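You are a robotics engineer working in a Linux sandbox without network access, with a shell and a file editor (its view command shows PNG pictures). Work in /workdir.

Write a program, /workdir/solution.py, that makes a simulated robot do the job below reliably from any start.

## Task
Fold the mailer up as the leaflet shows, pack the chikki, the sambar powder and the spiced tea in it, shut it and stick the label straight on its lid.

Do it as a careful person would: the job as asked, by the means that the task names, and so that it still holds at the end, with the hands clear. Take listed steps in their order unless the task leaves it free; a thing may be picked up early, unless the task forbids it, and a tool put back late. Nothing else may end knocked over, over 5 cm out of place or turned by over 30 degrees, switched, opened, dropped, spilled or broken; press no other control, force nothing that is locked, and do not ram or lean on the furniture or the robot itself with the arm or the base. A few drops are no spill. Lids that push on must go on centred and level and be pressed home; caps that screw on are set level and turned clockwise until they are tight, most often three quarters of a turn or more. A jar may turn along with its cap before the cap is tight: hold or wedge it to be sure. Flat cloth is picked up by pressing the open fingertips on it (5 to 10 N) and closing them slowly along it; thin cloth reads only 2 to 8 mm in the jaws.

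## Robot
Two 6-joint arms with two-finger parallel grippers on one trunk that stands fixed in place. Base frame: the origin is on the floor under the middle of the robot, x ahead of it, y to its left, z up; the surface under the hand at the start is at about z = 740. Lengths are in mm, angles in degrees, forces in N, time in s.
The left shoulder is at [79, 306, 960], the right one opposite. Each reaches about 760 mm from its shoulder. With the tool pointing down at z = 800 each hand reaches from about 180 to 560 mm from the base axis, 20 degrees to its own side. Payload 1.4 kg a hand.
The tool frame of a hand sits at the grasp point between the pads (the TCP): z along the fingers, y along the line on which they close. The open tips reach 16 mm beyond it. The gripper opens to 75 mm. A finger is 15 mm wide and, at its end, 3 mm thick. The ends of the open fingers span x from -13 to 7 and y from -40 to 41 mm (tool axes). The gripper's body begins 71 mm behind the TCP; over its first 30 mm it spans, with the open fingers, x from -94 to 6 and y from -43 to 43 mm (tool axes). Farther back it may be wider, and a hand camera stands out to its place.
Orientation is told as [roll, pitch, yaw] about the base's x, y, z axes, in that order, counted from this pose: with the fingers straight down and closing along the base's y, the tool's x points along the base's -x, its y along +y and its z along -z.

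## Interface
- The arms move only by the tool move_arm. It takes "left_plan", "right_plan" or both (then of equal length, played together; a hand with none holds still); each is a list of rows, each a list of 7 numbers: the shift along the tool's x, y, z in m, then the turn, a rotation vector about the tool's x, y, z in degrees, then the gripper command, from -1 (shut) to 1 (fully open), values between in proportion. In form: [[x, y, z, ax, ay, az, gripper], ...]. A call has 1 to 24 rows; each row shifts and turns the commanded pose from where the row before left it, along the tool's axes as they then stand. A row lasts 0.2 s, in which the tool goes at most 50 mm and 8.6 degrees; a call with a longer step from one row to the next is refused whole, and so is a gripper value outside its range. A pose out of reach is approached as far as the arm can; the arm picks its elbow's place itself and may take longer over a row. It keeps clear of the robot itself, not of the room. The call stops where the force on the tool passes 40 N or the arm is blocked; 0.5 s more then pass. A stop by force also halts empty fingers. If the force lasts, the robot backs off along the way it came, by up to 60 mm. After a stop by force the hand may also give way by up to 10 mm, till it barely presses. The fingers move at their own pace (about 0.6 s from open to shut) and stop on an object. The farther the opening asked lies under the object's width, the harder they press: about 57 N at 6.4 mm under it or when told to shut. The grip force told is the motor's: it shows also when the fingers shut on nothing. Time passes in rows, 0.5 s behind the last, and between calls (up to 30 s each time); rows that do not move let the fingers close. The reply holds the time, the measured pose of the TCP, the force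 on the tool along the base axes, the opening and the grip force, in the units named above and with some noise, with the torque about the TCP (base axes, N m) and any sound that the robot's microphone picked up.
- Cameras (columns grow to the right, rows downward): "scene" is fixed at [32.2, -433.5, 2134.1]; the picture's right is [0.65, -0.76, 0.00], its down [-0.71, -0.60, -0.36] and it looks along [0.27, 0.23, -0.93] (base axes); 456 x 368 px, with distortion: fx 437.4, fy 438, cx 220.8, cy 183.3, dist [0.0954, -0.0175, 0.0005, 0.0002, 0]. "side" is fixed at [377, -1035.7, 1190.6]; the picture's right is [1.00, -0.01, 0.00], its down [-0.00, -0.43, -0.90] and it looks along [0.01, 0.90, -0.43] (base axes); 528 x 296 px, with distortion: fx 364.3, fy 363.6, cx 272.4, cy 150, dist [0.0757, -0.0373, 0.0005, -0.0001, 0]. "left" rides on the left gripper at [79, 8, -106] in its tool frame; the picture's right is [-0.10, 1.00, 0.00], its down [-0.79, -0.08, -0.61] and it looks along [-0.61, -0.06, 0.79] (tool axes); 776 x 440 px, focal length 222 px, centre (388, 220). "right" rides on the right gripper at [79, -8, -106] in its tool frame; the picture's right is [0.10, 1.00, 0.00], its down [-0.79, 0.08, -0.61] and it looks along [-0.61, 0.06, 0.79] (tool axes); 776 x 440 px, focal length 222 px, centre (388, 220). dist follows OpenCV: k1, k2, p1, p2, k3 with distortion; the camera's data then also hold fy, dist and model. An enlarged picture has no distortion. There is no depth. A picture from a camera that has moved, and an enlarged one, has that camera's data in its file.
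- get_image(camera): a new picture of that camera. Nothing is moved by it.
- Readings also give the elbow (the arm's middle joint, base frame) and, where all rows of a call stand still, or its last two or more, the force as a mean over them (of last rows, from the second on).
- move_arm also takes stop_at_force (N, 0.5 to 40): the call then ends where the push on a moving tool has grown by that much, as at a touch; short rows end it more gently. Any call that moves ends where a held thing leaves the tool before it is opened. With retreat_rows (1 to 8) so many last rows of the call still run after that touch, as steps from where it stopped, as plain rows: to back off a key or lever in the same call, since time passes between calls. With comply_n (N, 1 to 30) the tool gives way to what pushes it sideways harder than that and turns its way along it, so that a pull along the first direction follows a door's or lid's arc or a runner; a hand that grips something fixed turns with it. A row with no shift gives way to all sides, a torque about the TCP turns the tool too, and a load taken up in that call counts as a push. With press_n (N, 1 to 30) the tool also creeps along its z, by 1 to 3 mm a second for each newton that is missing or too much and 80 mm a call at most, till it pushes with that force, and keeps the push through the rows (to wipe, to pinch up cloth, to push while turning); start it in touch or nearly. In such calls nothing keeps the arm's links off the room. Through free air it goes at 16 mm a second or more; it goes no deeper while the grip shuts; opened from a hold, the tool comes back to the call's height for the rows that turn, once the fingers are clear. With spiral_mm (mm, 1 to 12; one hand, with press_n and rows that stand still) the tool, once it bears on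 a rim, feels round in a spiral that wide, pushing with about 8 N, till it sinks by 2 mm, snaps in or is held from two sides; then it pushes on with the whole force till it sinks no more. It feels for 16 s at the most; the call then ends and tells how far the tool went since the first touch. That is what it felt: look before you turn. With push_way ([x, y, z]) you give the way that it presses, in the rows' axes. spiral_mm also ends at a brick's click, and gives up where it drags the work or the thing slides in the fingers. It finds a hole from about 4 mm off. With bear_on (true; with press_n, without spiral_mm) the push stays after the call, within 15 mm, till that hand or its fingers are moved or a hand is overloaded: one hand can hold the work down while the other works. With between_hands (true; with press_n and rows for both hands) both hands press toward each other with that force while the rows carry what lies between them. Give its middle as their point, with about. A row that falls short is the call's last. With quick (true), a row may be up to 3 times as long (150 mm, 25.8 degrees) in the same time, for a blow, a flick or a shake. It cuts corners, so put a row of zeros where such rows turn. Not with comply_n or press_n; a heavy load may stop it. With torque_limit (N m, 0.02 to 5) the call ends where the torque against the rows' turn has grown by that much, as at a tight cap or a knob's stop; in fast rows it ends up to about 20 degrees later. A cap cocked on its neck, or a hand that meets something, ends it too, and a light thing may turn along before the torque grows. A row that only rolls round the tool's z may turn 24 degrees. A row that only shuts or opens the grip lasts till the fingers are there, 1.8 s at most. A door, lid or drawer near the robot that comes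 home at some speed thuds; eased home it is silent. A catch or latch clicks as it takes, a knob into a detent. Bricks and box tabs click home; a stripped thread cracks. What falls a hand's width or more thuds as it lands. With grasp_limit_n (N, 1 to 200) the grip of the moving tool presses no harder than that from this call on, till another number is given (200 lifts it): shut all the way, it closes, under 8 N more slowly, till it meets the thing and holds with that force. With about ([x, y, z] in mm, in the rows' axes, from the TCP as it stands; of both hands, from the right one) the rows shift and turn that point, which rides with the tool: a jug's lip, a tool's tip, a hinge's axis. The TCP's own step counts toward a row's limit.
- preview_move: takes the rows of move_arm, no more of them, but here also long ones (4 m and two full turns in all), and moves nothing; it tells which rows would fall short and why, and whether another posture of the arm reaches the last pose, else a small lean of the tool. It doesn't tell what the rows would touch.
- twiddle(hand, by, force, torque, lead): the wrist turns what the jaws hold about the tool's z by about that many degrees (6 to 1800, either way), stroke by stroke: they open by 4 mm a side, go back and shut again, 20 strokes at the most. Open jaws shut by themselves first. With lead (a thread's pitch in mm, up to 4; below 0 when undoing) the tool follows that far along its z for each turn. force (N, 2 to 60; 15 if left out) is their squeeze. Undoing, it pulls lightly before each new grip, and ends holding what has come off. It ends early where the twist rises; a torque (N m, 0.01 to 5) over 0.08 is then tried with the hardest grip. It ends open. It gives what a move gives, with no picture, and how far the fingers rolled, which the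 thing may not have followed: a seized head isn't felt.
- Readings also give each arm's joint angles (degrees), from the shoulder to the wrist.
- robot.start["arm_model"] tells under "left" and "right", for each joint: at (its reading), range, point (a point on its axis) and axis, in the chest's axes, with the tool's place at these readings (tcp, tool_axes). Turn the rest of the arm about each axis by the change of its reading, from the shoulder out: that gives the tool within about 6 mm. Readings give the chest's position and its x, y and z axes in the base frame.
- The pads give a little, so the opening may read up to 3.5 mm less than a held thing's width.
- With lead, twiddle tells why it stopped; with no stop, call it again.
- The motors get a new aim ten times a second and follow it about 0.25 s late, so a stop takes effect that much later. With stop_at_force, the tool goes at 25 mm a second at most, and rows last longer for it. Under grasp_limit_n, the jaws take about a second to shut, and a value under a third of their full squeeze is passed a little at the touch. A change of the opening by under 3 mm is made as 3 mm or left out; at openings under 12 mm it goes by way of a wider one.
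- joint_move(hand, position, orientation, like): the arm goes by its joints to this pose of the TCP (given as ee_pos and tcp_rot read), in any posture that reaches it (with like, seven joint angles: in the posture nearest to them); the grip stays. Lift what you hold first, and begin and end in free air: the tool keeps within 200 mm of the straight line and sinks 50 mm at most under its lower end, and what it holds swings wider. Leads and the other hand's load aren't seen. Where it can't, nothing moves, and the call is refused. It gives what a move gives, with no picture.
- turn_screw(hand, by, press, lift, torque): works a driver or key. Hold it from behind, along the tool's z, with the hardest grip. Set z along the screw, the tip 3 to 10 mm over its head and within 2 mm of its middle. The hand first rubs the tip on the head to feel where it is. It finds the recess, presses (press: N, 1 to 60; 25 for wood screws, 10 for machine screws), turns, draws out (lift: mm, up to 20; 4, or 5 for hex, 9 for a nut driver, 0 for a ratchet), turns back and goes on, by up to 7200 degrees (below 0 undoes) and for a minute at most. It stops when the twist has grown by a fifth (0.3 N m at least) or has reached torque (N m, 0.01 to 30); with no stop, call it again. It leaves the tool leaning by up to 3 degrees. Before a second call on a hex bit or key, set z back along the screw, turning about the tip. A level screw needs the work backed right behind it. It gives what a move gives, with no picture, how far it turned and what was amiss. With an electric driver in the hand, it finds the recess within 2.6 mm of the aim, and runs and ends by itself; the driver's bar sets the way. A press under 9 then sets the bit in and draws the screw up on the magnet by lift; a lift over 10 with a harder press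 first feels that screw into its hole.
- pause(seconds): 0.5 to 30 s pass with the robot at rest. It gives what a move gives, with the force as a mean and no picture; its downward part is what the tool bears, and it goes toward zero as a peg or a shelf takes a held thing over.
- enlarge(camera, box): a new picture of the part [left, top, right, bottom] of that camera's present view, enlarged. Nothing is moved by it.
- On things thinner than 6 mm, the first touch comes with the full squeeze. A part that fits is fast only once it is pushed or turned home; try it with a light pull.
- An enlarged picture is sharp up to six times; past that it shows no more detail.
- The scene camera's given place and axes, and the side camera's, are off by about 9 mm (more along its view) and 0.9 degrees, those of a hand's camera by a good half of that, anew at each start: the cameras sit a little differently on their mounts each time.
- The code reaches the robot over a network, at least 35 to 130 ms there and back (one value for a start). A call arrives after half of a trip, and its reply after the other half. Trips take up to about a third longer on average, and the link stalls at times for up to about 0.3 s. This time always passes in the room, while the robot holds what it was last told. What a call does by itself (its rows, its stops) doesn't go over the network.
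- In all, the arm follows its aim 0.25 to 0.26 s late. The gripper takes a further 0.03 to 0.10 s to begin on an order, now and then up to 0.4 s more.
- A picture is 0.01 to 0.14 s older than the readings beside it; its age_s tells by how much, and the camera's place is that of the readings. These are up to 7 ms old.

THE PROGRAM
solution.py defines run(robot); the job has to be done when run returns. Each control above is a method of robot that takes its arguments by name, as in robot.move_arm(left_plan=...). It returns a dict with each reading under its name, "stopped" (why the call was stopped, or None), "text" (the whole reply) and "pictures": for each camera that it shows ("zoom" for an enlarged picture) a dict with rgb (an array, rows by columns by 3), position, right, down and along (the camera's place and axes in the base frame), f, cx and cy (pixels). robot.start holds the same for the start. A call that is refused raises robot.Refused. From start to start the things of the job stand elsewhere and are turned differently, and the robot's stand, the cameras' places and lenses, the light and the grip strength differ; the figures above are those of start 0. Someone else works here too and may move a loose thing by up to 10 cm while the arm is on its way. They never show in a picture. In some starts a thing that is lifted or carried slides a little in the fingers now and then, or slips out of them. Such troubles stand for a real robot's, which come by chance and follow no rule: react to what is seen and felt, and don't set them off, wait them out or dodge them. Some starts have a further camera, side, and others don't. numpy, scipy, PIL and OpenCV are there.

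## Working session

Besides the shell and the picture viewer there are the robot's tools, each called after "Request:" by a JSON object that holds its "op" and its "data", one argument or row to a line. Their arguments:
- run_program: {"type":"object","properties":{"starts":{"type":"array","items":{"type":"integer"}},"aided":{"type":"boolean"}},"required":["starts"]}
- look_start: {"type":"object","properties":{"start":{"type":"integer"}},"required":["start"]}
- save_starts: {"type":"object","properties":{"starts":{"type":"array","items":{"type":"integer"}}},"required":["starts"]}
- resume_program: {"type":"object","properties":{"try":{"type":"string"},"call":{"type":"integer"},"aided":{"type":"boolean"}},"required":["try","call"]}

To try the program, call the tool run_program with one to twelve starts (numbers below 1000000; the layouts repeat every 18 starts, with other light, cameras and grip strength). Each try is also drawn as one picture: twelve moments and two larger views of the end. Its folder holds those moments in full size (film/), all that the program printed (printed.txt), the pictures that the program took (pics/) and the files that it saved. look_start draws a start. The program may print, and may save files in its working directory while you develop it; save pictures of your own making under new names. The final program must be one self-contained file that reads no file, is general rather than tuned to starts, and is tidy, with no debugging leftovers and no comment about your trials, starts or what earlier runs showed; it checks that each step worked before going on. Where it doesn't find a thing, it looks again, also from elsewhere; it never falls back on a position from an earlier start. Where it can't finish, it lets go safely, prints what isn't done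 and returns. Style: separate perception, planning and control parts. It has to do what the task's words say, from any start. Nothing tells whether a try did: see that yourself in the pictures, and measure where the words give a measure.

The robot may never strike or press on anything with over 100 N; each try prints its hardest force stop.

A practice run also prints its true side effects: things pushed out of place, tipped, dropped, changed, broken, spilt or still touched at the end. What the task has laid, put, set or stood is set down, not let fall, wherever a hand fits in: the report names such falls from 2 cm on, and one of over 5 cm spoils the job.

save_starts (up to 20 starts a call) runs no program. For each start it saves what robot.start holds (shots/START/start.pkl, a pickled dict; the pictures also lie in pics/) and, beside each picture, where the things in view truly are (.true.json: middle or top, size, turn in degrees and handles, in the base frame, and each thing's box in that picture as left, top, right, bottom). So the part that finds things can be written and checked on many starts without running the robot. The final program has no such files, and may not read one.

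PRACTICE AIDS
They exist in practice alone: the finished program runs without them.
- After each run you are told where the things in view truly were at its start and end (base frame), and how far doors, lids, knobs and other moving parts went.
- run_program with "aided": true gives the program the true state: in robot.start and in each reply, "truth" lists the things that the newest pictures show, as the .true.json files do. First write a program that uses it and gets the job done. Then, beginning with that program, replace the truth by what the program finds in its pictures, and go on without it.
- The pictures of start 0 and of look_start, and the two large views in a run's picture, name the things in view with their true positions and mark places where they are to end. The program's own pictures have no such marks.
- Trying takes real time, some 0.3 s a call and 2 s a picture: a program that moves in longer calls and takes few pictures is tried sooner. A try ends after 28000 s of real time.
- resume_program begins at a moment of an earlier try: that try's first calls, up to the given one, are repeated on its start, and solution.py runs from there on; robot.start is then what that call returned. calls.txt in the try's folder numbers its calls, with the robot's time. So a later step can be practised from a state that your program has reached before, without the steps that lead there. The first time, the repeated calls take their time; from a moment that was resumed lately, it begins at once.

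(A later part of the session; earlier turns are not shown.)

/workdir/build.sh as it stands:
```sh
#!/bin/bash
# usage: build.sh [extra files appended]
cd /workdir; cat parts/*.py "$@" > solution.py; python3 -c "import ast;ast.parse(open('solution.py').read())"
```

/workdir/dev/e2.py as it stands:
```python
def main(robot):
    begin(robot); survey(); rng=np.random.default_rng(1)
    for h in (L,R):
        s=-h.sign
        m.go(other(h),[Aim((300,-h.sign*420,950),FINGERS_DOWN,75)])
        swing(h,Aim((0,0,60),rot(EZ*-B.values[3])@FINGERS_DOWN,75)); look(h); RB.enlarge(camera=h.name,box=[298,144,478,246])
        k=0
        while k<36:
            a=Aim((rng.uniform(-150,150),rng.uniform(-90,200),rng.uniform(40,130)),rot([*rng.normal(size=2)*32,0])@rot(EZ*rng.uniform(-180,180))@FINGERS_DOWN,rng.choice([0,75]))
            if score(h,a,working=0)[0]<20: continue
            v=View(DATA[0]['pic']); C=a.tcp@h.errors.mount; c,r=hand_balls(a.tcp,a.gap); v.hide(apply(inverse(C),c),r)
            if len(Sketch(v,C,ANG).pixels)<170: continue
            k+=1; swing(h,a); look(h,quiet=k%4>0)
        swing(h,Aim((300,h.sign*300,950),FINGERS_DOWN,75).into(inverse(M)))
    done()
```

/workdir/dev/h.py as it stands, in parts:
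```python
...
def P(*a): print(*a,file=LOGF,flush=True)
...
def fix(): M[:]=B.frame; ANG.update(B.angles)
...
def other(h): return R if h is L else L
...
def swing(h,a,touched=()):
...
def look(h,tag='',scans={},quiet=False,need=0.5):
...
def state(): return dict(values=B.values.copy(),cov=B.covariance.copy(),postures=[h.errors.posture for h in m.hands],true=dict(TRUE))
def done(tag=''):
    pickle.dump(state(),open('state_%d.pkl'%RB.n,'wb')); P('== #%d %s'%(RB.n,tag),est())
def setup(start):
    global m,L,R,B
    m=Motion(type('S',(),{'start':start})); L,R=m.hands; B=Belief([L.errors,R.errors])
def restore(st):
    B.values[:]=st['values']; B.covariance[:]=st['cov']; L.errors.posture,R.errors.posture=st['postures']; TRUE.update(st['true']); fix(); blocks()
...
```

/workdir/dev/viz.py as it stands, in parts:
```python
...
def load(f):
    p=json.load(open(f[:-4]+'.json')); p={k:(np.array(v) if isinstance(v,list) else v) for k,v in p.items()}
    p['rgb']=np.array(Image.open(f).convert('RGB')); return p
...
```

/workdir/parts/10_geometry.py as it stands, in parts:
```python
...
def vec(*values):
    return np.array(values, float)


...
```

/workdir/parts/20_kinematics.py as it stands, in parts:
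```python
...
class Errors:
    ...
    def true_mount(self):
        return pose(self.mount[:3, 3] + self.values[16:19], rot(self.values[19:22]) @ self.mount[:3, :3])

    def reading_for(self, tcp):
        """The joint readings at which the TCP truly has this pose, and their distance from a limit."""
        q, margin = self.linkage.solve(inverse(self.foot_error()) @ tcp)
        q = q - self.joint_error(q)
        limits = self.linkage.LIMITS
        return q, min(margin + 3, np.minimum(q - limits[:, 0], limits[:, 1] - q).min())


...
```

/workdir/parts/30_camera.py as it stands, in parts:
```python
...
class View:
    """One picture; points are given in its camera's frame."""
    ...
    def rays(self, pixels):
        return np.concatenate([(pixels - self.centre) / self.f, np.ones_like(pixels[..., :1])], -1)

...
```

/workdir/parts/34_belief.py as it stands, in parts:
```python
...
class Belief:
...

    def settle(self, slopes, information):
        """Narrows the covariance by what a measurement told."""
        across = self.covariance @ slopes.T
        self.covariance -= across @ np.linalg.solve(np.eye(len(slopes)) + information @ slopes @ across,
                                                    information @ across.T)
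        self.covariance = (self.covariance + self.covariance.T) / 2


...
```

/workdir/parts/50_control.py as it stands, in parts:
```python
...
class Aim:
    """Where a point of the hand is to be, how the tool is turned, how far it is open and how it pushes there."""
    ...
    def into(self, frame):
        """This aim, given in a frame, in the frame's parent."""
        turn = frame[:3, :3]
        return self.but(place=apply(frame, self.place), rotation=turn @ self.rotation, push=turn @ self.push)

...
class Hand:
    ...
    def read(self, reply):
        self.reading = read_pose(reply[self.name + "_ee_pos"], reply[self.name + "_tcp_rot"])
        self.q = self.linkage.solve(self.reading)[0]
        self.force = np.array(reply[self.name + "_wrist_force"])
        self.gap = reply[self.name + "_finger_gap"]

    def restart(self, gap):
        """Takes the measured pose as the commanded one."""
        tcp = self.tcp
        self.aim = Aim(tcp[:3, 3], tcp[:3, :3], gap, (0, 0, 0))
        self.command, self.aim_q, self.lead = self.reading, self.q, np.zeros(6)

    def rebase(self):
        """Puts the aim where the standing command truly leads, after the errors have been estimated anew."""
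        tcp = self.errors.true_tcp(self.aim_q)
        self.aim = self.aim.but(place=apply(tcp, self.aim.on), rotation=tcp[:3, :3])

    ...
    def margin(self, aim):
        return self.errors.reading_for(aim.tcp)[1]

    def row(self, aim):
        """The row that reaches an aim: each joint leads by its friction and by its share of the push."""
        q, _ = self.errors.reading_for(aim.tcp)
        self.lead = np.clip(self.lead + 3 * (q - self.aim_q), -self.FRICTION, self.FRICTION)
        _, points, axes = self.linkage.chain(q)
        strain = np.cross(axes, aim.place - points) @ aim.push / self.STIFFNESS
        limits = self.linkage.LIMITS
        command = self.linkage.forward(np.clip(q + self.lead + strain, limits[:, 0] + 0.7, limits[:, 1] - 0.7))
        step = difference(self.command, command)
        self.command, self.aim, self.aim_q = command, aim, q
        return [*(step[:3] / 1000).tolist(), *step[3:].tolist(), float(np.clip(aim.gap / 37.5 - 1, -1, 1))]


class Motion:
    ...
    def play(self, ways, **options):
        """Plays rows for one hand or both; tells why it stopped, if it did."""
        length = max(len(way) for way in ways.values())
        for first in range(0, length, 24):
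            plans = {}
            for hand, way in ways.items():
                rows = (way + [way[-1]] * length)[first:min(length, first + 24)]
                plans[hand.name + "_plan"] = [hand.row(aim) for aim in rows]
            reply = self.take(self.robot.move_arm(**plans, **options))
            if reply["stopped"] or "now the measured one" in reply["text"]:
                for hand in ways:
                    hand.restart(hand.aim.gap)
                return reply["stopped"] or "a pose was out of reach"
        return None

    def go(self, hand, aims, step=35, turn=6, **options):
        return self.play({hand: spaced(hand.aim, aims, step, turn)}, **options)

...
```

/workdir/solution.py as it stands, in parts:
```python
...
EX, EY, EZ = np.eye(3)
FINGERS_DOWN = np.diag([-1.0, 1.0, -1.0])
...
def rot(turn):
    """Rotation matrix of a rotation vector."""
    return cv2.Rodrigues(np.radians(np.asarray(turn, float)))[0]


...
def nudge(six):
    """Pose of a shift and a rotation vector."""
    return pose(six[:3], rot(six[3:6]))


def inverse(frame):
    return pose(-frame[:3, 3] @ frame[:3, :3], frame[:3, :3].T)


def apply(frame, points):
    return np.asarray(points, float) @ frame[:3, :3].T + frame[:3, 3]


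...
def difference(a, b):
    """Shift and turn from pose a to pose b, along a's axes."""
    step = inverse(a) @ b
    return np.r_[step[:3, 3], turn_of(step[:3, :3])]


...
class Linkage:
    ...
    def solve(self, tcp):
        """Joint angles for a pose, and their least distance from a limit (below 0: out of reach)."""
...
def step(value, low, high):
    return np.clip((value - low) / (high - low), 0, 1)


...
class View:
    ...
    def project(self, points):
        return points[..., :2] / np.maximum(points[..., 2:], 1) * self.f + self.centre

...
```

Request:
{"op": "run_program", "data": {
  "starts": [10,4],
  "aided": true
}}

```text
start 10: the program ran to its end; ended at 331 s after 166 calls; force stops 0; side effects: none; picture: runs/042_start10/film.png
truly, at the start (base frame, mm): mailer middle [391.0, -20.0, 741.0], turned -73.0 degrees; chikki middle [373.0, -516.0, 749.0], turned -139.0 degrees; mailer inside top [395.0, -19.0, 743.0], turned -73.0 degrees; sambar powder middle [370.0, 331.0, 751.0], turned 179.0 degrees; spiced tea middle [294.0, -304.0, 751.0], turned -154.0 degrees; label middle [545.0, -311.0, 815.0], turned -74.0 degrees; mailer right front ear middle [341.0, -162.0, 741.0], turned to -0.0 degrees (shut 90.0, open 0.0); mailer right wall top middle [439.0, -178.0, 741.0], turned to 0.0 degrees (shut 90.0, open 0.0); mailer right inner wall middle [449.0, -210.0, 741.0], turned to 0.0 degrees (shut 90.0, open 0.0); mailer right outer wall middle [429.0, -144.0, 741.0], turned to -0.0 degrees (shut 90.0, open 0.0); mailer left inner wall middle [333.0, 170.0, 741.0], turned to 0.0 degrees (shut 90.0, open 0.0); mailer front wall middle [304.0, -46.0, 741.0], turned to 0.0 degrees (shut 90.0, open 0.0); mailer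 left wall top middle [343.0, 138.0, 741.0], turned to 0.0 degrees (shut 90.0, open 0.0); mailer right back ear middle [511.0, -110.0, 741.0], turned to 0.0 degrees (shut 90.0, open 0.0); label feeder middle [581.0, -300.0, 777.0], turned -74.0 degrees; mailer left outer wall middle [353.0, 104.0, 741.0], turned to -0.0 degrees (shut 90.0, open 0.0)
truly, at the end (base frame, mm): mailer middle [391.0, -20.0, 741.0], turned -73.0 degrees; chikki middle [373.0, -516.0, 749.0], turned -139.0 degrees; mailer inside top [395.0, -19.0, 743.0], turned -73.0 degrees; sambar powder middle [370.0, 331.0, 751.0], turned 179.0 degrees; spiced tea middle [294.0, -304.0, 751.0], turned -154.0 degrees; label middle [545.0, -311.0, 815.0], turned -74.0 degrees; mailer right front ear middle [341.0, -162.0, 741.0], turned to -0.0 degrees (shut 90.0, open 0.0); mailer right inner wall middle [449.0, -210.0, 741.0], turned to 0.0 degrees (shut 90.0, open 0.0); mailer right wall top middle [439.0, -178.0, 741.0], turned to 0.0 degrees (shut 90.0, open 0.0); mailer right outer wall middle [429.0, -144.0, 741.0], turned to -0.0 degrees (shut 90.0, open 0.0); mailer front wall middle [304.0, -46.0, 741.0], turned to 0.0 degrees (shut 90.0, open 0.0); mailer left inner wall middle [333.0, 170.0, 741.0], turned to 0.0 degrees (shut 90.0, open 0.0); label feeder middle [581.0, -300.0, 777.0], turned -74.0 degrees; mailer right back ear middle [511.0, -110.0, 741.0], turned to 0.0 degrees (shut 90.0, open 0.0); mailer left wall top middle [343.0, 138.0, 741.0], turned to 0.0 degrees (shut 90.0, open 0.0); mailer left outer wall middle [353.0, 104.0, 741.0], turned to -0.0 degrees (shut 90.0, open 0.0)
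truly, parts that move: mailer right front ear turns from 90 (shut) to 0 (open) degrees: -0 at the start, -0 to -0 on the way, -0 at the end; mailer right wall top turns from 90 (shut) to 0 (open) degrees: 0 at the start, 0 to 0 on the way, 0 at the end; mailer right inner wall turns from 90 (shut) to 0 (open) degrees: 0 at the start, 0 to 0 on the way, 0 at the end; mailer right outer wall turns from 90 (shut) to 0 (open) degrees: -0 at the start, -0 to -0 on the way, -0 at the end; mailer left inner wall turns from 90 (shut) to 0 (open) degrees: 0 at the start, 0 to 0 on the way, 0 at the end; mailer front wall turns from 90 (shut) to 0 (open) degrees: 0 at the start, 0 to 0 on the way, 0 at the end; mailer left wall top turns from 90 (shut) to 0 (open) degrees: 0 at the start, 0 to 0 on the way, 0 at the end; mailer right back ear turns from 90 (shut) to 0 (open) degrees: 0 at the start, 0 to 0 on the way, 0 at the end

start 4: the program crashed; ended at 130 s after 76 calls; force stops 0; side effects: none; picture: runs/042_start4/film.png
truly, at the start (base frame, mm): mailer middle [424.0, 96.0, 741.0], turned -89.0 degrees; chikki middle [410.0, -355.0, 749.0], turned -132.0 degrees; mailer inside top [428.0, 96.0, 743.0], turned -89.0 degrees; sambar powder middle [544.0, 401.0, 751.0], turned -81.0 degrees; spiced tea middle [351.0, -229.0, 751.0], turned -136.0 degrees; label middle [558.0, -235.0, 815.0], turned -80.0 degrees; mailer front wall middle [334.0, 94.0, 741.0], turned to 0.0 degrees (shut 90.0, open 0.0); mailer right inner wall middle [428.0, -103.0, 741.0], turned to 0.0 degrees (shut 90.0, open 0.0); mailer right front ear middle [338.0, -27.0, 741.0], turned to -0.0 degrees (shut 90.0, open 0.0); mailer left front ear middle [333.0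, 215.0, 741.0], turned to -0.0 degrees (shut 90.0, open 0.0); mailer right wall top middle [428.0, -69.0, 741.0], turned to 0.0 degrees (shut 90.0, open 0.0); mailer right outer wall middle [427.0, -34.0, 741.0], turned to -0.0 degrees (shut 90.0, open 0.0); mailer left outer wall middle [422.0, 226.0, 741.0], turned to -0.0 degrees (shut 90.0, open 0.0); mailer back wall middle [515.0, 98.0, 741.0], turned to -0.0 degrees (shut 90.0, open 0.0); mailer left wall top middle [421.0, 260.0, 741.0], turned to 0.0 degrees (shut 90.0, open 0.0); label feeder middle [595.0, -228.0, 777.0], turned -80.0 degrees
truly, at the end (base frame, mm): mailer middle [424.0, 96.0, 741.0], turned -89.0 degrees; chikki middle [410.0, -355.0, 749.0], turned -132.0 degrees; mailer inside top [428.0, 96.0, 743.0], turned -89.0 degrees; sambar powder middle [544.0, 401.0, 751.0], turned -81.0 degrees; spiced tea middle [351.0, -229.0, 751.0], turned -136.0 degrees; label middle [558.0, -235.0, 815.0], turned -80.0 degrees; mailer back wall middle [515.0, 98.0, 741.0], turned to -0.0 degrees (shut 90.0, open 0.0); mailer left back ear middle [511.0, 219.0, 741.0], turned to 0.0 degrees (shut 90.0, open 0.0); mailer left outer wall middle [422.0, 226.0, 741.0], turned to -0.0 degrees (shut 90.0, open 0.0); mailer left wall top middle [421.0, 260.0, 741.0], turned to 0.0 degrees (shut 90.0, open 0.0); mailer left lid wing middle [602.0, 210.0, 741.0], turned to 0.0 degrees (shut 90.0, open 0.0); mailer lid middle [604.0, 99.0, 741.0], turned to -0.0 degrees (shut 90.0, open 0.0); mailer left inner wall middle [420.0, 295.0, 741.0], turned to 0.0 degrees (shut 90.0, open 0.0); mailer front wall middle [334.0, 94.0, 741.0], turned to 0.0 degrees (shut 90.0, open 0.0); mailer left front ear middle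 [333.0, 215.0, 741.0], turned to -0.0 degrees (shut 90.0, open 0.0); mailer right back ear middle [516.0, -24.0, 741.0], turned to 0.0 degrees (shut 90.0, open 0.0)
truly, parts that move: mailer front wall turns from 90 (shut) to 0 (open) degrees: 0 at the start, 0 to 0 on the way, 0 at the end; mailer right inner wall turns from 90 (shut) to 0 (open) degrees: 0 at the start, 0 to 0 on the way, 0 at the end; mailer right front ear turns from 90 (shut) to 0 (open) degrees: -0 at the start, -0 to -0 on the way, -0 at the end; mailer left front ear turns from 90 (shut) to 0 (open) degrees: -0 at the start, -0 to -0 on the way, -0 at the end; mailer right wall top turns from 90 (shut) to 0 (open) degrees: 0 at the start, 0 to 0 on the way, 0 at the end; mailer right outer wall turns from 90 (shut) to 0 (open) degrees: -0 at the start, -0 to -0 on the way, -0 at the end; mailer left outer wall turns from 90 (shut) to 0 (open) degrees: -0 at the start, -0 to -0 on the way, -0 at the end; mailer back wall turns from 90 (shut) to 0 (open) degrees: -0 at the start, -0 to -0 on the way, -0 at the end
Traceback (most recent call last):
  File "solution.py", line 992, in run
    try: main(robot)
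         ~~~~^^^^^^^
  File "solution.py", line 1094, in main
    k+=1; swing(h,a); look(h,quiet=k%4>0)
          ~~~~~^^^^^
  File "solution.py", line 1008, in swing
    why=m.travel(h,way,a.into(M))
  File "solution.py", line 936, in travel
    return self.go(hand, [Aim(frame[:3, 3], frame[:3, :3], aim.gap, (0, 0, 0)) for frame in frames] + [aim], 45, 8)
           ~~~~~~~^^^^^^^^^^^^^^^^^^^^^^^^^^^^^^^^^^^^^^^^^^^^^^^^^^^^^^^^^^^^^^^^^^^^^^^^^^^^^^^^^^^^^^^^^^^^^^^^^
  File "solution.py", line 931, in go
    return self.play({hand: spaced(hand.aim, aims, step, turn)}, **options)
           ~~~~~~~~~^^^^^^^^^^^^^^^^^^^^^^^^^^^^^^^^^^^^^^^^^^^^^^^^^^^^^^^
  File "solution.py", line 923, in play
    reply = self.take(self.robot.move_arm(**plans, **options))
                      ~~~~~~~~~~~~~~~~~~~^^^^^^^^^^^^^^^^^^^^
  File "solution.py", line 961, in f
    s.n+=1; r=getattr(s.r,k)(**a); s.last=r; upd(r); return r
              ~~~~~~~~~~~~~~^^^^^
Refused: row 1 steps farther than a row can; nothing moved
```

```bash
cd /workdir && cat runs/042_start10/log.txt | cut -c1-200;  tail -22 runs/042_start4/log.txt | cut -c1-200; python3 dev/viz.py viz/m.png 2 776 runs/042_start10/pics/*zoom.png runs/042_start4/pics/*zoom.png runs/042_start10/look_002.png
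```

```text
located (np.float64(400.0), np.float64(4.0), np.int64(-68))
survey (np.float64(0.662571240790813), 438) E[409.1 -11.3 738.4 -68.9]  T[391, -20, 741] y-73.0 t0 
survey (np.float64(0.763763325043468), 439) E[399.5 -19.4 737.8 -71. ]  T[391, -20, 741] y-73.0 t0 
#6 look  l q0.87/261 d [-9.   8.8 -5. ] E[399.5 -21.5 737.5 -73. ]  T[391, -20, 741] y-73.0 t0 
#16 look  l q0.89/216 d [ 1.4  0.3 -0.4] E[397.4 -22.1 738.2 -72.9]  T[391, -20, 741] y-73.0 t0 
#24 look  l q0.87/237 d [-0.2  0.4 -0.4] E[397.2 -22.  738.5 -72.9]  T[391, -20, 741] y-73.0 t0 
#32 look  l q0.85/182 d [ 0.2 -0.5  0.1] E[397.3 -21.8 738.5 -73.1]  T[391, -20, 741] y-73.0 t0 
#41 look  l q0.85/278 d [ 0.7 -0.1  0.4] E[397.3 -21.9 738.3 -73.1]  T[391, -20, 741] y-73.0 t0 
#49 look  l q0.84/292 d [-0.6  1.4 -0.4] E[397.3 -22.  738.3 -73.1]  T[391, -20, 741] y-73.0 t0 
#59 look  l q0.90/277 d [ 0.8  0.9 -0.2] E[397.4 -22.  738.1 -73.1]  T[391, -20, 741] y-73.0 t0 
#68 look  l q0.88/208 d [-0.7  0.  -0.6] E[397.5 -21.7 738.2 -73.2]  T[391, -20, 741] y-73.0 t0 
#77 look  l q0.86/213 d [-0.7  0.4  0.3] E[397.4 -21.8 738.2 -73.2]  T[391, -20, 741] y-73.0 t0 
#85 look  l q0.76/285 d [-0.5  0.7 -1.6] E[397.4 -21.9 738.3 -73.2]  T[391, -20, 741] y-73.0 t0 
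#89 look  r q0.94/280 d [ 0.  -2.1 -2.8] E[398.3 -21.  737.9 -73.1]  T[391, -20, 741] y-73.0 t0 
#99 look  r q0.93/175 d [-3.1 -0.3 -1.5] E[393.7 -24.2 738.4 -73.6]  T[391, -20, 741] y-73.0 t0 
#107 look  r q0.94/228 d [0.5 0.1 0.3] E[393.7 -24.1 738.1 -73.6]  T[391, -20, 741] y-73.0 t0 
#116 look  r q0.94/199 d [-0.5 -0.2 -0.4] E[393.6 -24.  738.  -73.7]  T[391, -20, 741] y-73.0 t0 
#124 look  r q0.91/330 d [-1.3 -0.7 -0.3] E[393.6 -24.3 738.  -73.7]  T[391, -20, 741] y-73.0 t0 
#133 look  r q0.92/344 d [0.  1.4 0.3] E[393.6 -24.2 737.9 -73.7]  T[391, -20, 741] y-73.0 t0 
#141 look  r q0.92/270 d [1.1 0.7 0.2] E[393.6 -24.3 737.9 -73.6]  T[391, -20, 741] y-73.0 t0 
#149 look  r q0.87/274 d [ 0.8  0.6 -0.3] E[393.6 -24.4 737.9 -73.6]  T[391, -20, 741] y-73.0 t0 
#157 look  r q0.94/265 d [-1.2 -1.   0.3] E[393.6 -24.4 737.9 -73.6]  T[391, -20, 741] y-73.0 t0 
#165 look  r q0.91/294 d [-0.3  0.4 -0.1] E[393.5 -24.4 737.9 -73.7]  T[391, -20, 741] y-73.0 t0 
== #166  E[393.5 -24.4 737.9 -73.7] 
located (np.float64(406.0), np.float64(82.0), np.int64(-84))
survey (np.float64(0.7216821990083292), 413) E[430.1 105.5 741.1 -86.2]  T[424, 96, 741] y-89.0 t0 
survey (np.float64(0.786422128144918), 371) E[419.1 101.8 740.2 -89.7]  T[424, 96, 741] y-89.0 t0 
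#6 look  l q0.90/282 d [ 1.3 -4.3 -3.8] E[422.3 100.8 738.8 -89.2]  T[424, 96, 741] y-89.0 t0 
#15 look  l q0.91/214 d [-1.7  0.1  0.1] E[424.5  98.7 738.8 -89.1]  T[424, 96, 741] y-89.0 t0 
#23 look  l q0.86/244 d [-0.9  0.1  0.2] E[424.  99. 738. -89.]  T[424, 96, 741] y-89.0 t0 
#31 look  l q0.88/151 d [-0.3  0.2 -0.2] E[424.   98.7 738.  -88.8]  T[424, 96, 741] y-89.0 t0 
#39 look  l q0.87/195 d [ 0.7 -0.6 -0.5] E[424.   98.8 737.8 -88.9]  T[424, 96, 741] y-89.0 t0 
#47 look  l q0.89/280 d [ 0.5 -0.1  0.5] E[424.2  98.5 737.8 -88.9]  T[424, 96, 741] y-89.0 t0 
#55 look  l q0.91/277 d [-1.5 -0.  -0.2] E[424.1  98.5 737.8 -88.9]  T[424, 96, 741] y-89.0 t0 
#63 look  l q0.86/292 d [-0.2  1.3 -0.5] E[424.1  98.7 737.9 -88.9]  T[424, 96, 741] y-89.0 t0 
#71 look  l q0.75/201 d [-0.3  1.1 -0.8] E[424.2  98.6 737.8 -88.9]  T[424, 96, 741] y-89.0 t0 
```

View /workdir/viz/m.png

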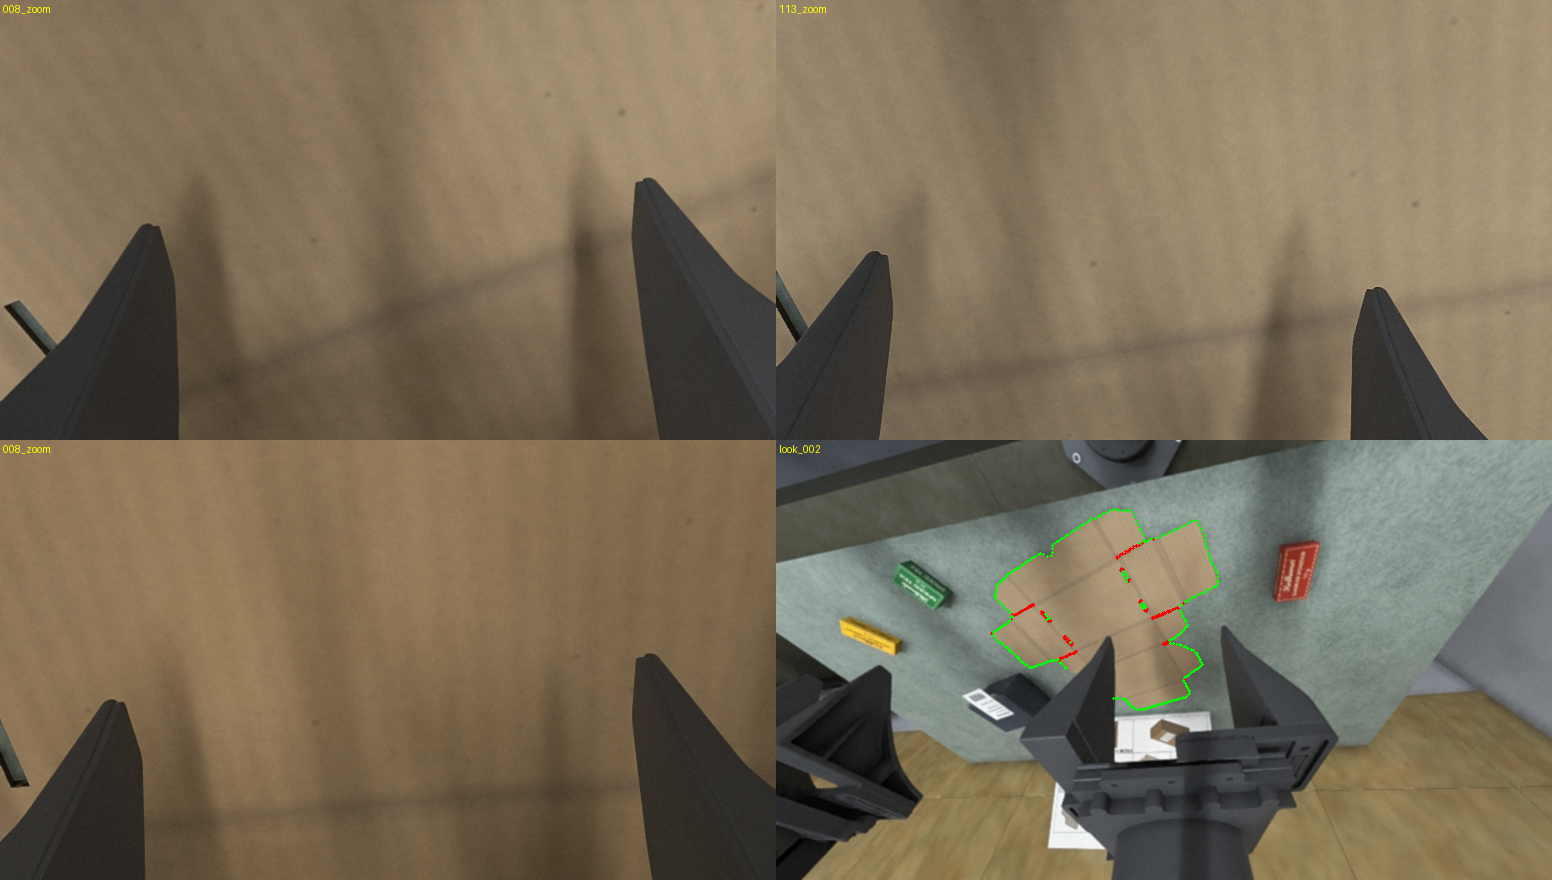

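```bash
cd /workdir && cat > dev/off.py <<'EOF'
import glob,os,sys,time,json
os.chdir('/workdir/viz')
for f in sorted(glob.glob('/workdir/parts/*.py'))+['/workdir/dev/h.py']: exec(open(f).read())
from PIL import Image
START=pickle.load(open('/workdir/shots/10/start.pkl','rb')); setup(START)
def at(x,y,yaw): B.values[[0,1,3]]=x,y,yaw; fix()
def mg(h,a): return round(h.margin(a.into(M)))
def qq(h,a): return h.errors.reading_for(a.into(M).tcp)[0].round()
def loadpic(f):
    p=json.load(open(f[:-4]+'.json')); p['rgb']=np.array(Image.open(f).convert('RGB')); return p
def sheet(ims,cols=2,w=900):
    ims=[cv2.resize(i,(w,w*440//776),interpolation=cv2.INTER_AREA) for i in ims]; ims+=[ims[0]*0]*(-len(ims)%cols)
    Image.fromarray(np.vstack([np.hstack(ims[i:i+cols]) for i in range(0,len(ims),cols)])).save('/workdir/viz/m.png')
EOF
cat > dev/p2.py <<'EOF'
exec(open('/workdir/dev/off.py').read())
restore(pickle.load(open('/workdir/runs/042_start10/state_166.pkl','rb')))
for h,f in ((L,'008'),(R,'113')):
    print(h.errors.values, np.sqrt(np.diag(B.covariance))[B.part[h.errors]][:22])
    p=loadpic('/workdir/runs/042_start10/pics/%s_zoom.png'%f); print({k:v for k,v in p.items() if k!='rgb'}); v=View(p); C=h.errors.true_mount()
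    dark=v.rgb[...,0]<(np.median(v.rgb[:100,:,0])+55)/2*0.85
    for s in (1,-1):
        ys,xs=np.nonzero(dark); k=(xs-388)*s>0; ys,xs=ys[k],xs[k]; top=ys.min(); k=ys<top+3; px=vec(xs[k].mean(),top-0.5)
        r=C[:3,:3]@v.rays(px); print(px,C[:3,3]+r*(16-C[2,3])/r[2],C[:3,3]+r*(7-C[0,3])/r[0])
D=pickle.load(open('/workdir/runs/042_start10/data.pkl','rb')); print([d['reply']['left_finger_gap'] for d in D[:8]])
print(D[3]['reply']['text'])
EOF
python3 dev/p2.py
```

```text
[ 0.3 -0.1  0.5 -2.2 -3.4  4.4 -0.5 -0.   0.4  0.5 -0.4  0.1  0.8  0.5  0.7  0.4  3.  -3.4 -8.3 -0.7 -0.4  0.3  0.1  0.1  0.  -0.3  0.1  0.1] [0.7 0.6 0.4 0.3 0.2 0.6 3.7 2.9 2.9 0.3 0.4 0.6 0.8 1.2 1.3 1.5 0.4 1.3 0.7 0.1 0.1 0.6]
{'position': [322.4, -5.9, 915.9], 'right': [0.0708, 0.9968, 0.0378], 'down': [0.796, -0.0793, 0.6001], 'along': [0.6012, -0.0125, -0.799], 'f': 955.4, 'cx': 388.0, 'cy': 327.8, 'age_s': 0.044}
[648.2 178.5] [ 5.6 39.6 16. ] [ 7.  39.  13.6]
[148.3 223.5] [  6.  -39.2  16. ] [  7.  -38.7  14.3]
[-0.1  0.2  0.1 -0.5 -1.4  1.6  0.6  0.5  0.5 -0.  -0.2 -0.1  0.4  0.7  0.6  0.4 10.8  3.2 -2.9 -0.2  0.1 -0.   0.1  0.1 -0.  -0.   0.  -0.1] [0.7 0.6 0.4 0.3 0.2 0.6 3.7 2.9 3.  0.2 0.4 0.6 0.8 1.2 1.4 1.5 0.4 1.4 0.8 0.1 0.1 0.6]
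{'position': [319.8, -32.8, 917.8], 'right': [-0.1181, 0.9929, 0.0175], 'down': [0.794, 0.0838, 0.6021], 'along': [0.5963, 0.085, -0.7982], 'f': 955.4, 'cx': 388.0, 'cy': 327.8, 'age_s': 0.053}
[601.1 286.5] [ 6.  38.8 16. ] [ 7.  38.3 14.6]
[ 97.9 250.5] [  5.2 -40.3  16. ] [  7.  -39.6  13.4]
[74.9, 74.9, 74.9, 74.9, 0.0, 0.0, 0.0, 0.0]
clock: 10.5
left_ee_pos: [454.6, 27.6, 787.6]
left_tcp_rot: [-23.4, -19.4, 52.3]
left_wrist_force: [0.7, -2.0, -1.0]
left_ft_torque: [0.0, 0.08, -0.11]
left_finger_gap: 74.9
left_grip_force: 0.0
left_joint angles: [35.4, 38.0, 0.0, 103.7, 13.1, 106.8, 79.8]
left_elbow: [209.0, 194.0, 1167.9]
right_ee_pos: [297.3, -416.9, 963.8]
right_tcp_rot: [0.9, -0.1, -0.9]
right_wrist_force: [0.0, 1.1, -1.1]
right_ft_torque: [-0.02, -0.01, 0.0]
right_finger_gap: 74.9
right_grip_force: 0.1
right_joint angles: [-23.1, 7.4, 0.0, 100.4, 72.4, 89.2, -22.2]
right_elbow: [110.1, -321.0, 1221.9]
left joints allow a turn about the tool's z of: [200.0, -30.0]
chest position: [-0.1, -0.0, 960.0]
chest axes: [[1.0, 0.0, 0.0], [0.0, 1.0, 0.0], [0.0, 0.0, 1.0]]
```

```bash
cd /workdir && python3 - <<'EOF'
s=open('parts/50_control.py').read()
s=s.replace('''        step = difference(self.command, command)
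        self.command, self.aim, self.aim_q = command, aim, q
''','''        step = difference(self.command, command)
        excess = max(np.linalg.norm(step[:3]) / 49, np.linalg.norm(step[3:]) / 8.4, 1)
        step, self.behind = step / excess, excess > 1
        self.command, self.aim, self.aim_q = self.command @ nudge(step), aim, q
''')
s=s.replace("self.command, self.aim_q, self.lead = self.reading, self.q, np.zeros(6)","self.command, self.aim_q, self.lead, self.behind = self.reading, self.q, np.zeros(6), False")
s=s.replace('''                return reply["stopped"] or "a pose was out of reach"
        return None
''','''                return reply["stopped"] or "a pose was out of reach"
        if any(hand.behind for hand in ways):
            return self.play({hand: [hand.aim] * 3 for hand in ways}, **options)
        return None
''')
open('parts/50_control.py','w').write(s)
s=open('parts/34_belief.py').read()
s=s.replace('''    def settle(self''','''    def observe(self, measure, seen, noise, indices):
        """Takes in that a function of the belief was seen to have this value."""
        prior, information = self.values.copy(), np.diag(np.broadcast_to(noise, len(seen)) ** -2.0)
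        for _ in range(3):
            slopes = self.slopes(measure, indices)
            across = self.covariance @ slopes.T
            surprise = seen - measure() + slopes @ (self.values - prior)
            self.values[:] = prior + across @ np.linalg.solve(slopes @ across + np.linalg.inv(information), surprise)
        self.settle(slopes, information)

    def settle(self''')
open('parts/34_belief.py','w').write(s)
s=open('dev/h.py').read()
s=s.replace("pickle.dump(state(),open('state_%d.pkl'%RB.n,'wb'))","S={k:v for k,v in START.items() if k not in('pictures','truth','text')}; S['pictures']={k:{a:b for a,b in v.items() if a!='rgb'} for k,v in START['pictures'].items()}; pickle.dump((RB.n,state(),S),open('state_%d.pkl'%RB.n,'wb'))")
s+='''def fingertips(h):
    view=View(RB.enlarge(camera=h.name,box=[283,136,493,255])['pictures']['zoom'])
    tips=np.array([(5.7,s*(h.gap/2+2),16) for s in (-1,1)]); red=view.rgb[...,0]
    pred=lambda:view.project(apply(inverse(h.errors.true_mount()),tips)).ravel()
    dark=red<0.55*np.median(red[:100])+0.45*np.percentile(red[-30:],20); n,lab=cv2.connectedComponents(np.uint8(dark)); seen=[]
    for p in pred().reshape(2,2):
        row=lab[-5]; xs=np.flatnonzero(row); x=xs[np.abs(xs-p[0]-np.sign(p[0]-388)*60).argmin()]
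        ys,xs=np.nonzero(lab==row[x]); seen+=[xs[ys<ys.min()+3].mean(),ys.min()-0.5]
    P('tips',h.name,np.array(seen)-pred()); B.observe(pred,np.array(seen),1.5,B.part[h.errors][16:22]); h.rebase()
def calibrate():
    for h in m.hands:
        m.go(other(h),[Aim((300,-h.sign*380,950),FINGERS_DOWN,75)]); Z=rot(EZ*-B.values[3])
        swing(h,Aim((0,20,45),Z@FINGERS_DOWN,75)); look(h); fingertips(h)
        for p,r in (((0,0,70),rot(EX*-h.sign*25)@rot(EZ*-h.sign*90)),((0,0,70),rot(EY*-25)@rot(EX*h.sign*15)@rot(EZ*-h.sign*30))):
            swing(h,Aim(p,Z@r@FINGERS_DOWN,75)); look(h)
'''
open('dev/h.py','w').write(s)
EOF
cat > dev/mk.sh <<'EOF'
#!/bin/bash
# mk.sh run call : build for a resume at that checkpoint ; mk.sh : build for a fresh start
cd /workdir
if [ -n "$1" ]; then python3 -c "
import base64,glob
f=glob.glob('runs/$1*/state_$2.pkl')[0]; open('dev/state.py','w').write('STATE=%r\n'%base64.b64encode(open(f,'rb').read()))"; ./build.sh dev/state.py dev/h.py dev/ops.py dev/e2.py
else ./build.sh dev/h.py dev/ops.py dev/e2.py; fi
EOF
chmod +x dev/mk.sh; cp dev/ops.py dev/ops_old.py; cat runs/038_start10/log.txt | cut -c1-250; sed -n '/^def main/,$p' runs/038_start10/solution.py;  sed -n '/^def main/,$p' runs/039_start10/solution.py; sed -n '/^def main/,$p' runs/037_start10/solution.py; cat runs/037_start10/log.txt runs/039_start10/log.txt | cut -c1-250
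```

```text
#59 hold l aim [-15.  85.   3.] is [-17.4  81.5   0.8] F [-1.7 -3.2 18.7] o1 g74.5/0  M[369, -1, 741] y-84.0 t0 front=12? i+=13 i-=13?
#62 down r aim [   2.1 -129.7    0.3] is [   2.9 -131.1    4.8] F [ 3.6  0.6 11. ] o19 g74.5/0  M[369, -2, 741] y-84.0 t0 front=12 i+=13? i-=13?
#63 edge r aim [   2.1 -117.7    0.3] is [   2.4 -116.2    7.1] F [ 0.3 -4.4  2.5] o18 g74.9/3  M[370, -1, 741] y-84.0 t0 front=13 i+=13? i-=13?
#64 30 r aim [   2.1 -111.3   17.8] is [   2.3 -112.5   18.1] F [-0.5 -4.7 -1.6] o20 g74.9/2  M[370, -1, 742] y-84.0 t0 front=23 i+=13? i-=13?
#65 60 r aim [  1.5 -88.9  40.1] is [   2.9 -102.6   37.4] F [-1.2 -5.1 -1. ] o17 g62.3/3  M[370, -1, 744] y-84.0 t2 front=37 i+=13? i-=13? back=2
#66 100 r aim [ 10.  -52.8  45.4] is [  3.6 -38.2  52.4] F [-0.1 -5.5  0.9] o20 g25.2/2  M[371, -2, 742] y-84.0 t0 front=112 i+=13? i-=13?
#67 140 r aim [ 10.  -26.   31.1] is [  4.4 -16.6  39.4] F [ 0.3 -6.2  7.5] o19 g25.2/2  M[371, -2, 741] y-84.0 t0 front=139 i+=13? i-=13? fe+=-9 fe-=-9
#68  r aim [ 10.  -26.   31.1] is [  5.  -16.4  39.1] F [-0.6 -5.2  6.9] o19 g25.2/1  M[371, -2, 741] y-84.0 t0 front=140 i+=13? i-=13? fe+=-11 fe-=-11
#69 pic side M[371, -2, 741] y-84.0 t0 front=140 i+=13? i-=13? fe+=-11 fe-=-11
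#70 pic right M[371, -2, 741] y-84.0 t0 front=140 i+=13? i-=13? fe+=-11 fe-=-11
  arms gap 10
#72 rest M[371, -2, 741] y-84.0 t0 front=82 i+=13? i-=13?
  arms gap 14
#73 148 r aim [ 10.  -22.2  26.2] is [ 10.2 -11.1  38. ] F [ 4.  -8.8 13.3] o19 g24.8/2  M[371, -2, 741] y-84.0 t0 front=144 i+=13? i-=13? fe+=-19 fe-=-19
#74  r aim [ 10.  -22.2  26.2] is [10.1 -9.7 35.8] F [ 1.6 -5.3 11.6] o19 g24.8/1  M[371, -2, 741] y-84.0 t0 front=147 i+=13? i-=13? fe+=-30 fe-=-30
  arms gap 6
#76 rest M[371, -2, 741] y-84.0 t0 front=87 i+=13? i-=13? fe+=-13 fe-=-13
#81 pic side M[371, -2, 742] y-84.0 t0 front=87 i+=13? i-=13 fe+=-13 fe-=-13
== #81  {'front': 88, ('inner', 1): 14, ('inner', -1): 14, ('front ear', 1): -14, ('front ear', -1): -14}
def main(robot):
    begin(robot,54,{'front':12.8,('inner',1):13.9,('inner',-1):13.7})
    push_front((140,148)); pic('side'); done()
def main(robot):
    begin(robot,81,{'front':87.6,('inner',1):13.9,('inner',-1):13.7}); park(R,y=-60)
    clamp3(L,'back',-112,60,1,-1,19,45,lim=14,lat=7,hold=4)
    park(L,x=260,y=100); pic('left'); fix()
    wall_hold(R,-10)
    a=wing_aim(-1,(102,153)); b=ANG['back']; Lid=placed('lid',{'back':b})
    o=a(b,0,38,3,32,0); o=o.moved(-Lid[:3,2]*6)
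    swing(L,o.moved((-45,0,25))); go(L,o.moved((-45,0,0)),o,tag='in'); pic('left')
    go(L,a(b,0,38,3,0,0),a(b,0,38,3,0,0),a(b,0,38,3,0,0),tag='shut')
    for t0,t1 in (((b,0,38),(40,-15,42)),((40,-15,42),(65,-30,40)),((65,-30,40),(95,-42,32))):
        go(L,*[a(*p,3) for p in np.linspace(t0,t1,6)[1:]],tag=t1)
    pic('side'); wait(3)
    go(L,a(80,-35,32,3,0,.5),tag='ease')
    go(L,a(80,-35,32,3,9,.5),a(80,-35,32,3,9,.5),a(80,-35,32,25,9,.5),a(80,-35,32,25,0,.5),a(80,-35,32,25,0,.5),a(80,-35,32,25,0,.5),tag='regrip',ok=True)
    for t0,t1 in (((80,-35,32),(110,-48,28)),((110,-48,28),(130,-52,20)),((130,-52,20),(144,-55,15))):
        go(L,*[a(*p,25) for p in np.linspace(t0,t1,6)[1:]],tag=t1)
    pic('side'); wait(6); show(L)
    go(L,*[a(*p[:3],25,0,p[3]) for p in np.linspace((144,-55,15,1),(87,-30,15,0),8)[1:]],tag='return')
    go(L,a(87,-30,15,25,30,0),a(87,-30,15,25,30,0),a(87,-30,15,25,30,0,out=50),tag='off',ok=True)
    x=here(R).but(push=(0,0,0)); go(R,x,x.but(gap=35),x.but(gap=35).moved((20,0,60)),ok=True); pic('side'); done()
def main(robot):
    begin(robot,9); pic('scene'); fix(); park(R,y=-100); park(L,y=-60)
    clamp3(R,('inner',1),0,61.4,0,1,19,40,lim=14,lat=6)
    park(R)
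    clamp3(L,('inner',-1),0,61.4,2,-1,19,40,lim=14,lat=6)
    park(L)
    clamp3(R,'front',-50,62.3,3,-1,19,38,lim=14,lat=7)
    park(R,y=-100); pic('scene'); fix()
    push_front((140,148)); pic('side'); done()
#12 pic scene M[360, -6, 741] y-84.0 t0 
#26 None r aim [189.3  -4.4  36.9] is [189.3  -4.4  36.9] F [ 0.2  1.  -1.1] g46.9/0 stopped in row 2 (right hand): the held thing left the tool; the commanded pose is now the M[360, -2, 742] y-84.0 t0 i+=13
i+ r 0 in 0 e (0, 0) press 19 lim 14 g61.2/11 B2.1,z0.6 | 10:9 g60.5/10 | 25:22 g59.1/10 | 40:39 g57.0/17 rest 13.9 M[360, -2, 742] y-84.0 t0 i+=13
  DESYNC right [ -0.1  -0.8 -12.4  -1.4   2.3  -0.8]
i- l 0 in 2 e (0, 0) press 19 lim 14 g61.6/14 B5.7,z0.9 | 10:9 g61.2/11 | 25:22 g59.5/10 | 40:39 g57.0/15 rest 13.5 M[362, -4, 742] y-84.0 t0 i+=13 i-=13
front r -50 in 3 e (0, 0) press 19 lim 14 g57.4/16 B3.4,z0.4 | 10:10 g57.4/16 | 24:24 g57.4/16 | 38:38 g57.4/15 rest 12.8 M[369, -1, 742] y-84.0 t0 i+=13 i-=13 front=12
#54 pic scene M[369, -1, 742] y-84.0 t0 i+=13 i-=13 front=12?
#57 hold l aim [-15.  85.   3.] is [-20.9  83.7  -0.1] F [-2.1 -1.8 23.5] g74.9/0  M[370, -2, 741] y-84.0 t0 i+=13 i-=13? front=12?
#60 down r aim [   2.1 -129.7    0.3] is [   3.5 -130.2    4.9] F [ 4.2 -3.1 14.5] g29.7/0  M[370, -2, 741] y-84.0 t0 i+=13? i-=13? front=4
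#61 edge r aim [   9.1 -107.7   23.8] is [   9.1 -107.7   23.8] F [-0.5 -0.3  0.4] g29.7/0 stopped in row 5 (left hand): the force on the tool passed its limit at 40 N (the readings M[367, -3, 742] y-84.0 t0 i+=13? i-=13? front=8
HALT stopped in row 5 (left hand): the force on the tool passed its limit at 40 N (the readings are from after the stop); the commanded pose is now the measured one
back l -112 in 1 e (0, 0) press 19 lim 14 g59.1/12 B0.3,z-0.6 | 10:9 g58.1/16 | 27:26 g57.0/10 | 45:43 g56.0/13 rest 18.3 M[374, -1, 761] y-84.0 t19 front=87? i+=14 i-=13 fe+=-13 fe-=-13 back=18
#98 pic left M[374, -1, 761] y-84.0 t19 front=87? i+=14 i-=13 fe+=-13 fe-=-13 back=18?
#101 wallhold r aim [-10.  -60.6  40.5] is [ -0.3 -70.5  23.2] F [-1.5  1.3  1.2] o1 g2.1/59  M[365, -14, 750] y-84.0 t5 front=86 i+=14? i-=13 fe+=-13 fe-=-13 o-=2 back=16 be-=1
#103 in l aim [-98.8 148.   31.9] is [-103.2  149.6   29.9] F [-1.6  4.4 -1.1] o1 g31.8/0  M[364, -18, 751] y-85.0 t4 front=87 i+=14? i-=13? fe+=-13 fe-=-13 o-=3 back=17 be-=1
#104 pic left M[364, -18, 751] y-85.0 t4 front=87 i+=14? i-=13? fe+=-13 fe-=-13 o-=3 back=17 be-=1
#105 shut l aim [-98.8 146.3  37.7] is [-98.3 146.2  45.3] F [-0.8  2.1  1.5] o1 g2.1/59  M[363, -19, 750] y-86.0 t4 front=87 i+=14? i-=13? fe+=-13 fe-=-13 o-=3 back=10 be-=2 w-=40 lid=5
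#106 (40, -15, 42) l aim [-98.1 131.2  64.1] is [-96.1 121.8  63.2] F [0.8 4.7 0.4] o2 g2.1/59  M[347, -22, 749] y-85.0 t4 front=92 i+=14? i-=13? fe+=-13 fe-=-13 o-=2 back=20 w-=44
#107 (65, -30, 40) l aim [-98.5 105.6  84.2] is [-99.5  99.4  80. ] F [ 0.   8.6 -1.6] o3 g2.1/59  M[339, -22, 750] y-85.0 t3 front=95 i+=14? i-=13? fe+=-13 fe-=-13 back=29 w-=44
#108 (95, -42, 32) l aim [-99.7  66.   93.7] is [-104.    71.3   89.9] F [-0.5  6.8  3.6] o4 g2.1/59  M[334, -23, 749] y-84.0 t4 front=94 i+=14? i-=13? fe+=-13 fe-=-13 o-=2 back=41 w-=38 lid=10
#109 pic side M[334, -23, 749] y-84.0 t4 front=94 i+=14? i-=13? fe+=-13 fe-=-13 o-=2 back=41 w-=38 lid=10
#111 ease l aim [-99.7  86.4  91. ] is [-102.7   85.8   83. ] F [-1.3 -0.5  1.7] o2 g2.1/59  M[335, -23, 749] y-85.0 t4 front=94 i+=14? i-=13? fe+=-13 fe-=-13 o-=3 back=35 w-=38 lid=7
#112 regrip l aim [-99.7  86.4  91. ] is [-100.2   63.1   80.6] F [ 0.2 -2.1  0.1] o2 g0.0/45  M[351, -21, 749] y-84.0 t4 front=91 i+=14? i-=13 fe+=-13 fe-=-13 o-=3 back=13 be-=2 w-=21 lid=7?
#113 (110, -48, 28) l aim [-100.2   46.    91.4] is [-112.9   -8.6   57.6] F [0.1 0.2 0.5] o1 g0.0/45  M[351, -21, 749] y-84.0 t4 front=91 i+=14? i-=13 fe+=-13 fe-=-13 o-=3 back=13 be-=2 w-=21 lid=7?
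#114 (130, -52, 20) l aim [-101.1   20.2   81.2] is [-119.4  -34.1   39.2] F [ 0.1  1.1 -0.6] o2 g0.0/44  M[352, -21, 749] y-84.0 t4 front=91 i+=14? i-=13 fe+=-13 fe-=-13 o-=3 back=13 be-=2 w-=21? lid=7?
#115 (144, -55, 15) l aim [-101.5    4.9   69.7] is [-122.7  -43.4   24.2] F [0.4 0.7 1.7] o1 g0.0/45  M[352, -21, 749] y-84.0 t4 front=91 i+=14? i-=13 fe+=-13 fe-=-13 o-=3 back=13 be-=2 w-=21? lid=7?
#116 pic side M[352, -21, 749] y-84.0 t4 front=91 i+=14? i-=13 fe+=-13 fe-=-13 o-=3 back=13 be-=2 w-=21? lid=7?
#117  l aim [-101.5    4.9   69.7] is [-122.7  -43.7   24.1] F [-1.2  0.3  0.4] o2 g0.0/44  M[352, -21, 749] y-84.0 t4 front=91 i+=14? i-=13 fe+=-13 fe-=-13 o-=3 back=13 be-=2 w-=21? lid=7?
#118 return l aim [-101.5   76.1   92.5] is [-101.8   75.6   91.4] F [ 0.9 -6.8  1.4] o2 g0.0/45  M[352, -21, 749] y-84.0 t4 front=91 i+=14? i-=13 fe+=-13 fe-=-13 o-=3 back=13 be-=2 w-=21 lid=7?
#119 off l aim [-145.3   77.7  116.6] is [-144.9   78.2  116. ] F [ 0.8 -3.7  1. ] o1 g30.1/0  M[352, -21, 749] y-84.0 t4 front=91 i+=14? i-=13 fe+=-13 fe-=-13 o-=3 back=13 be-=2 w-=21 lid=7?
#121 pic side M[370, -6, 755] y-84.0 t13 front=77 i+=14? i-=13 fe+=-13 fe-=-13 back=13 w-=21 lid=7?
== #121  {'front': 78, ('inner', 1): 14, ('inner', -1): 14, ('front ear', 1): -14, ('front ear', -1): -14, 'back': 14, ('wing', -1): 21, 'lid': 7}
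```

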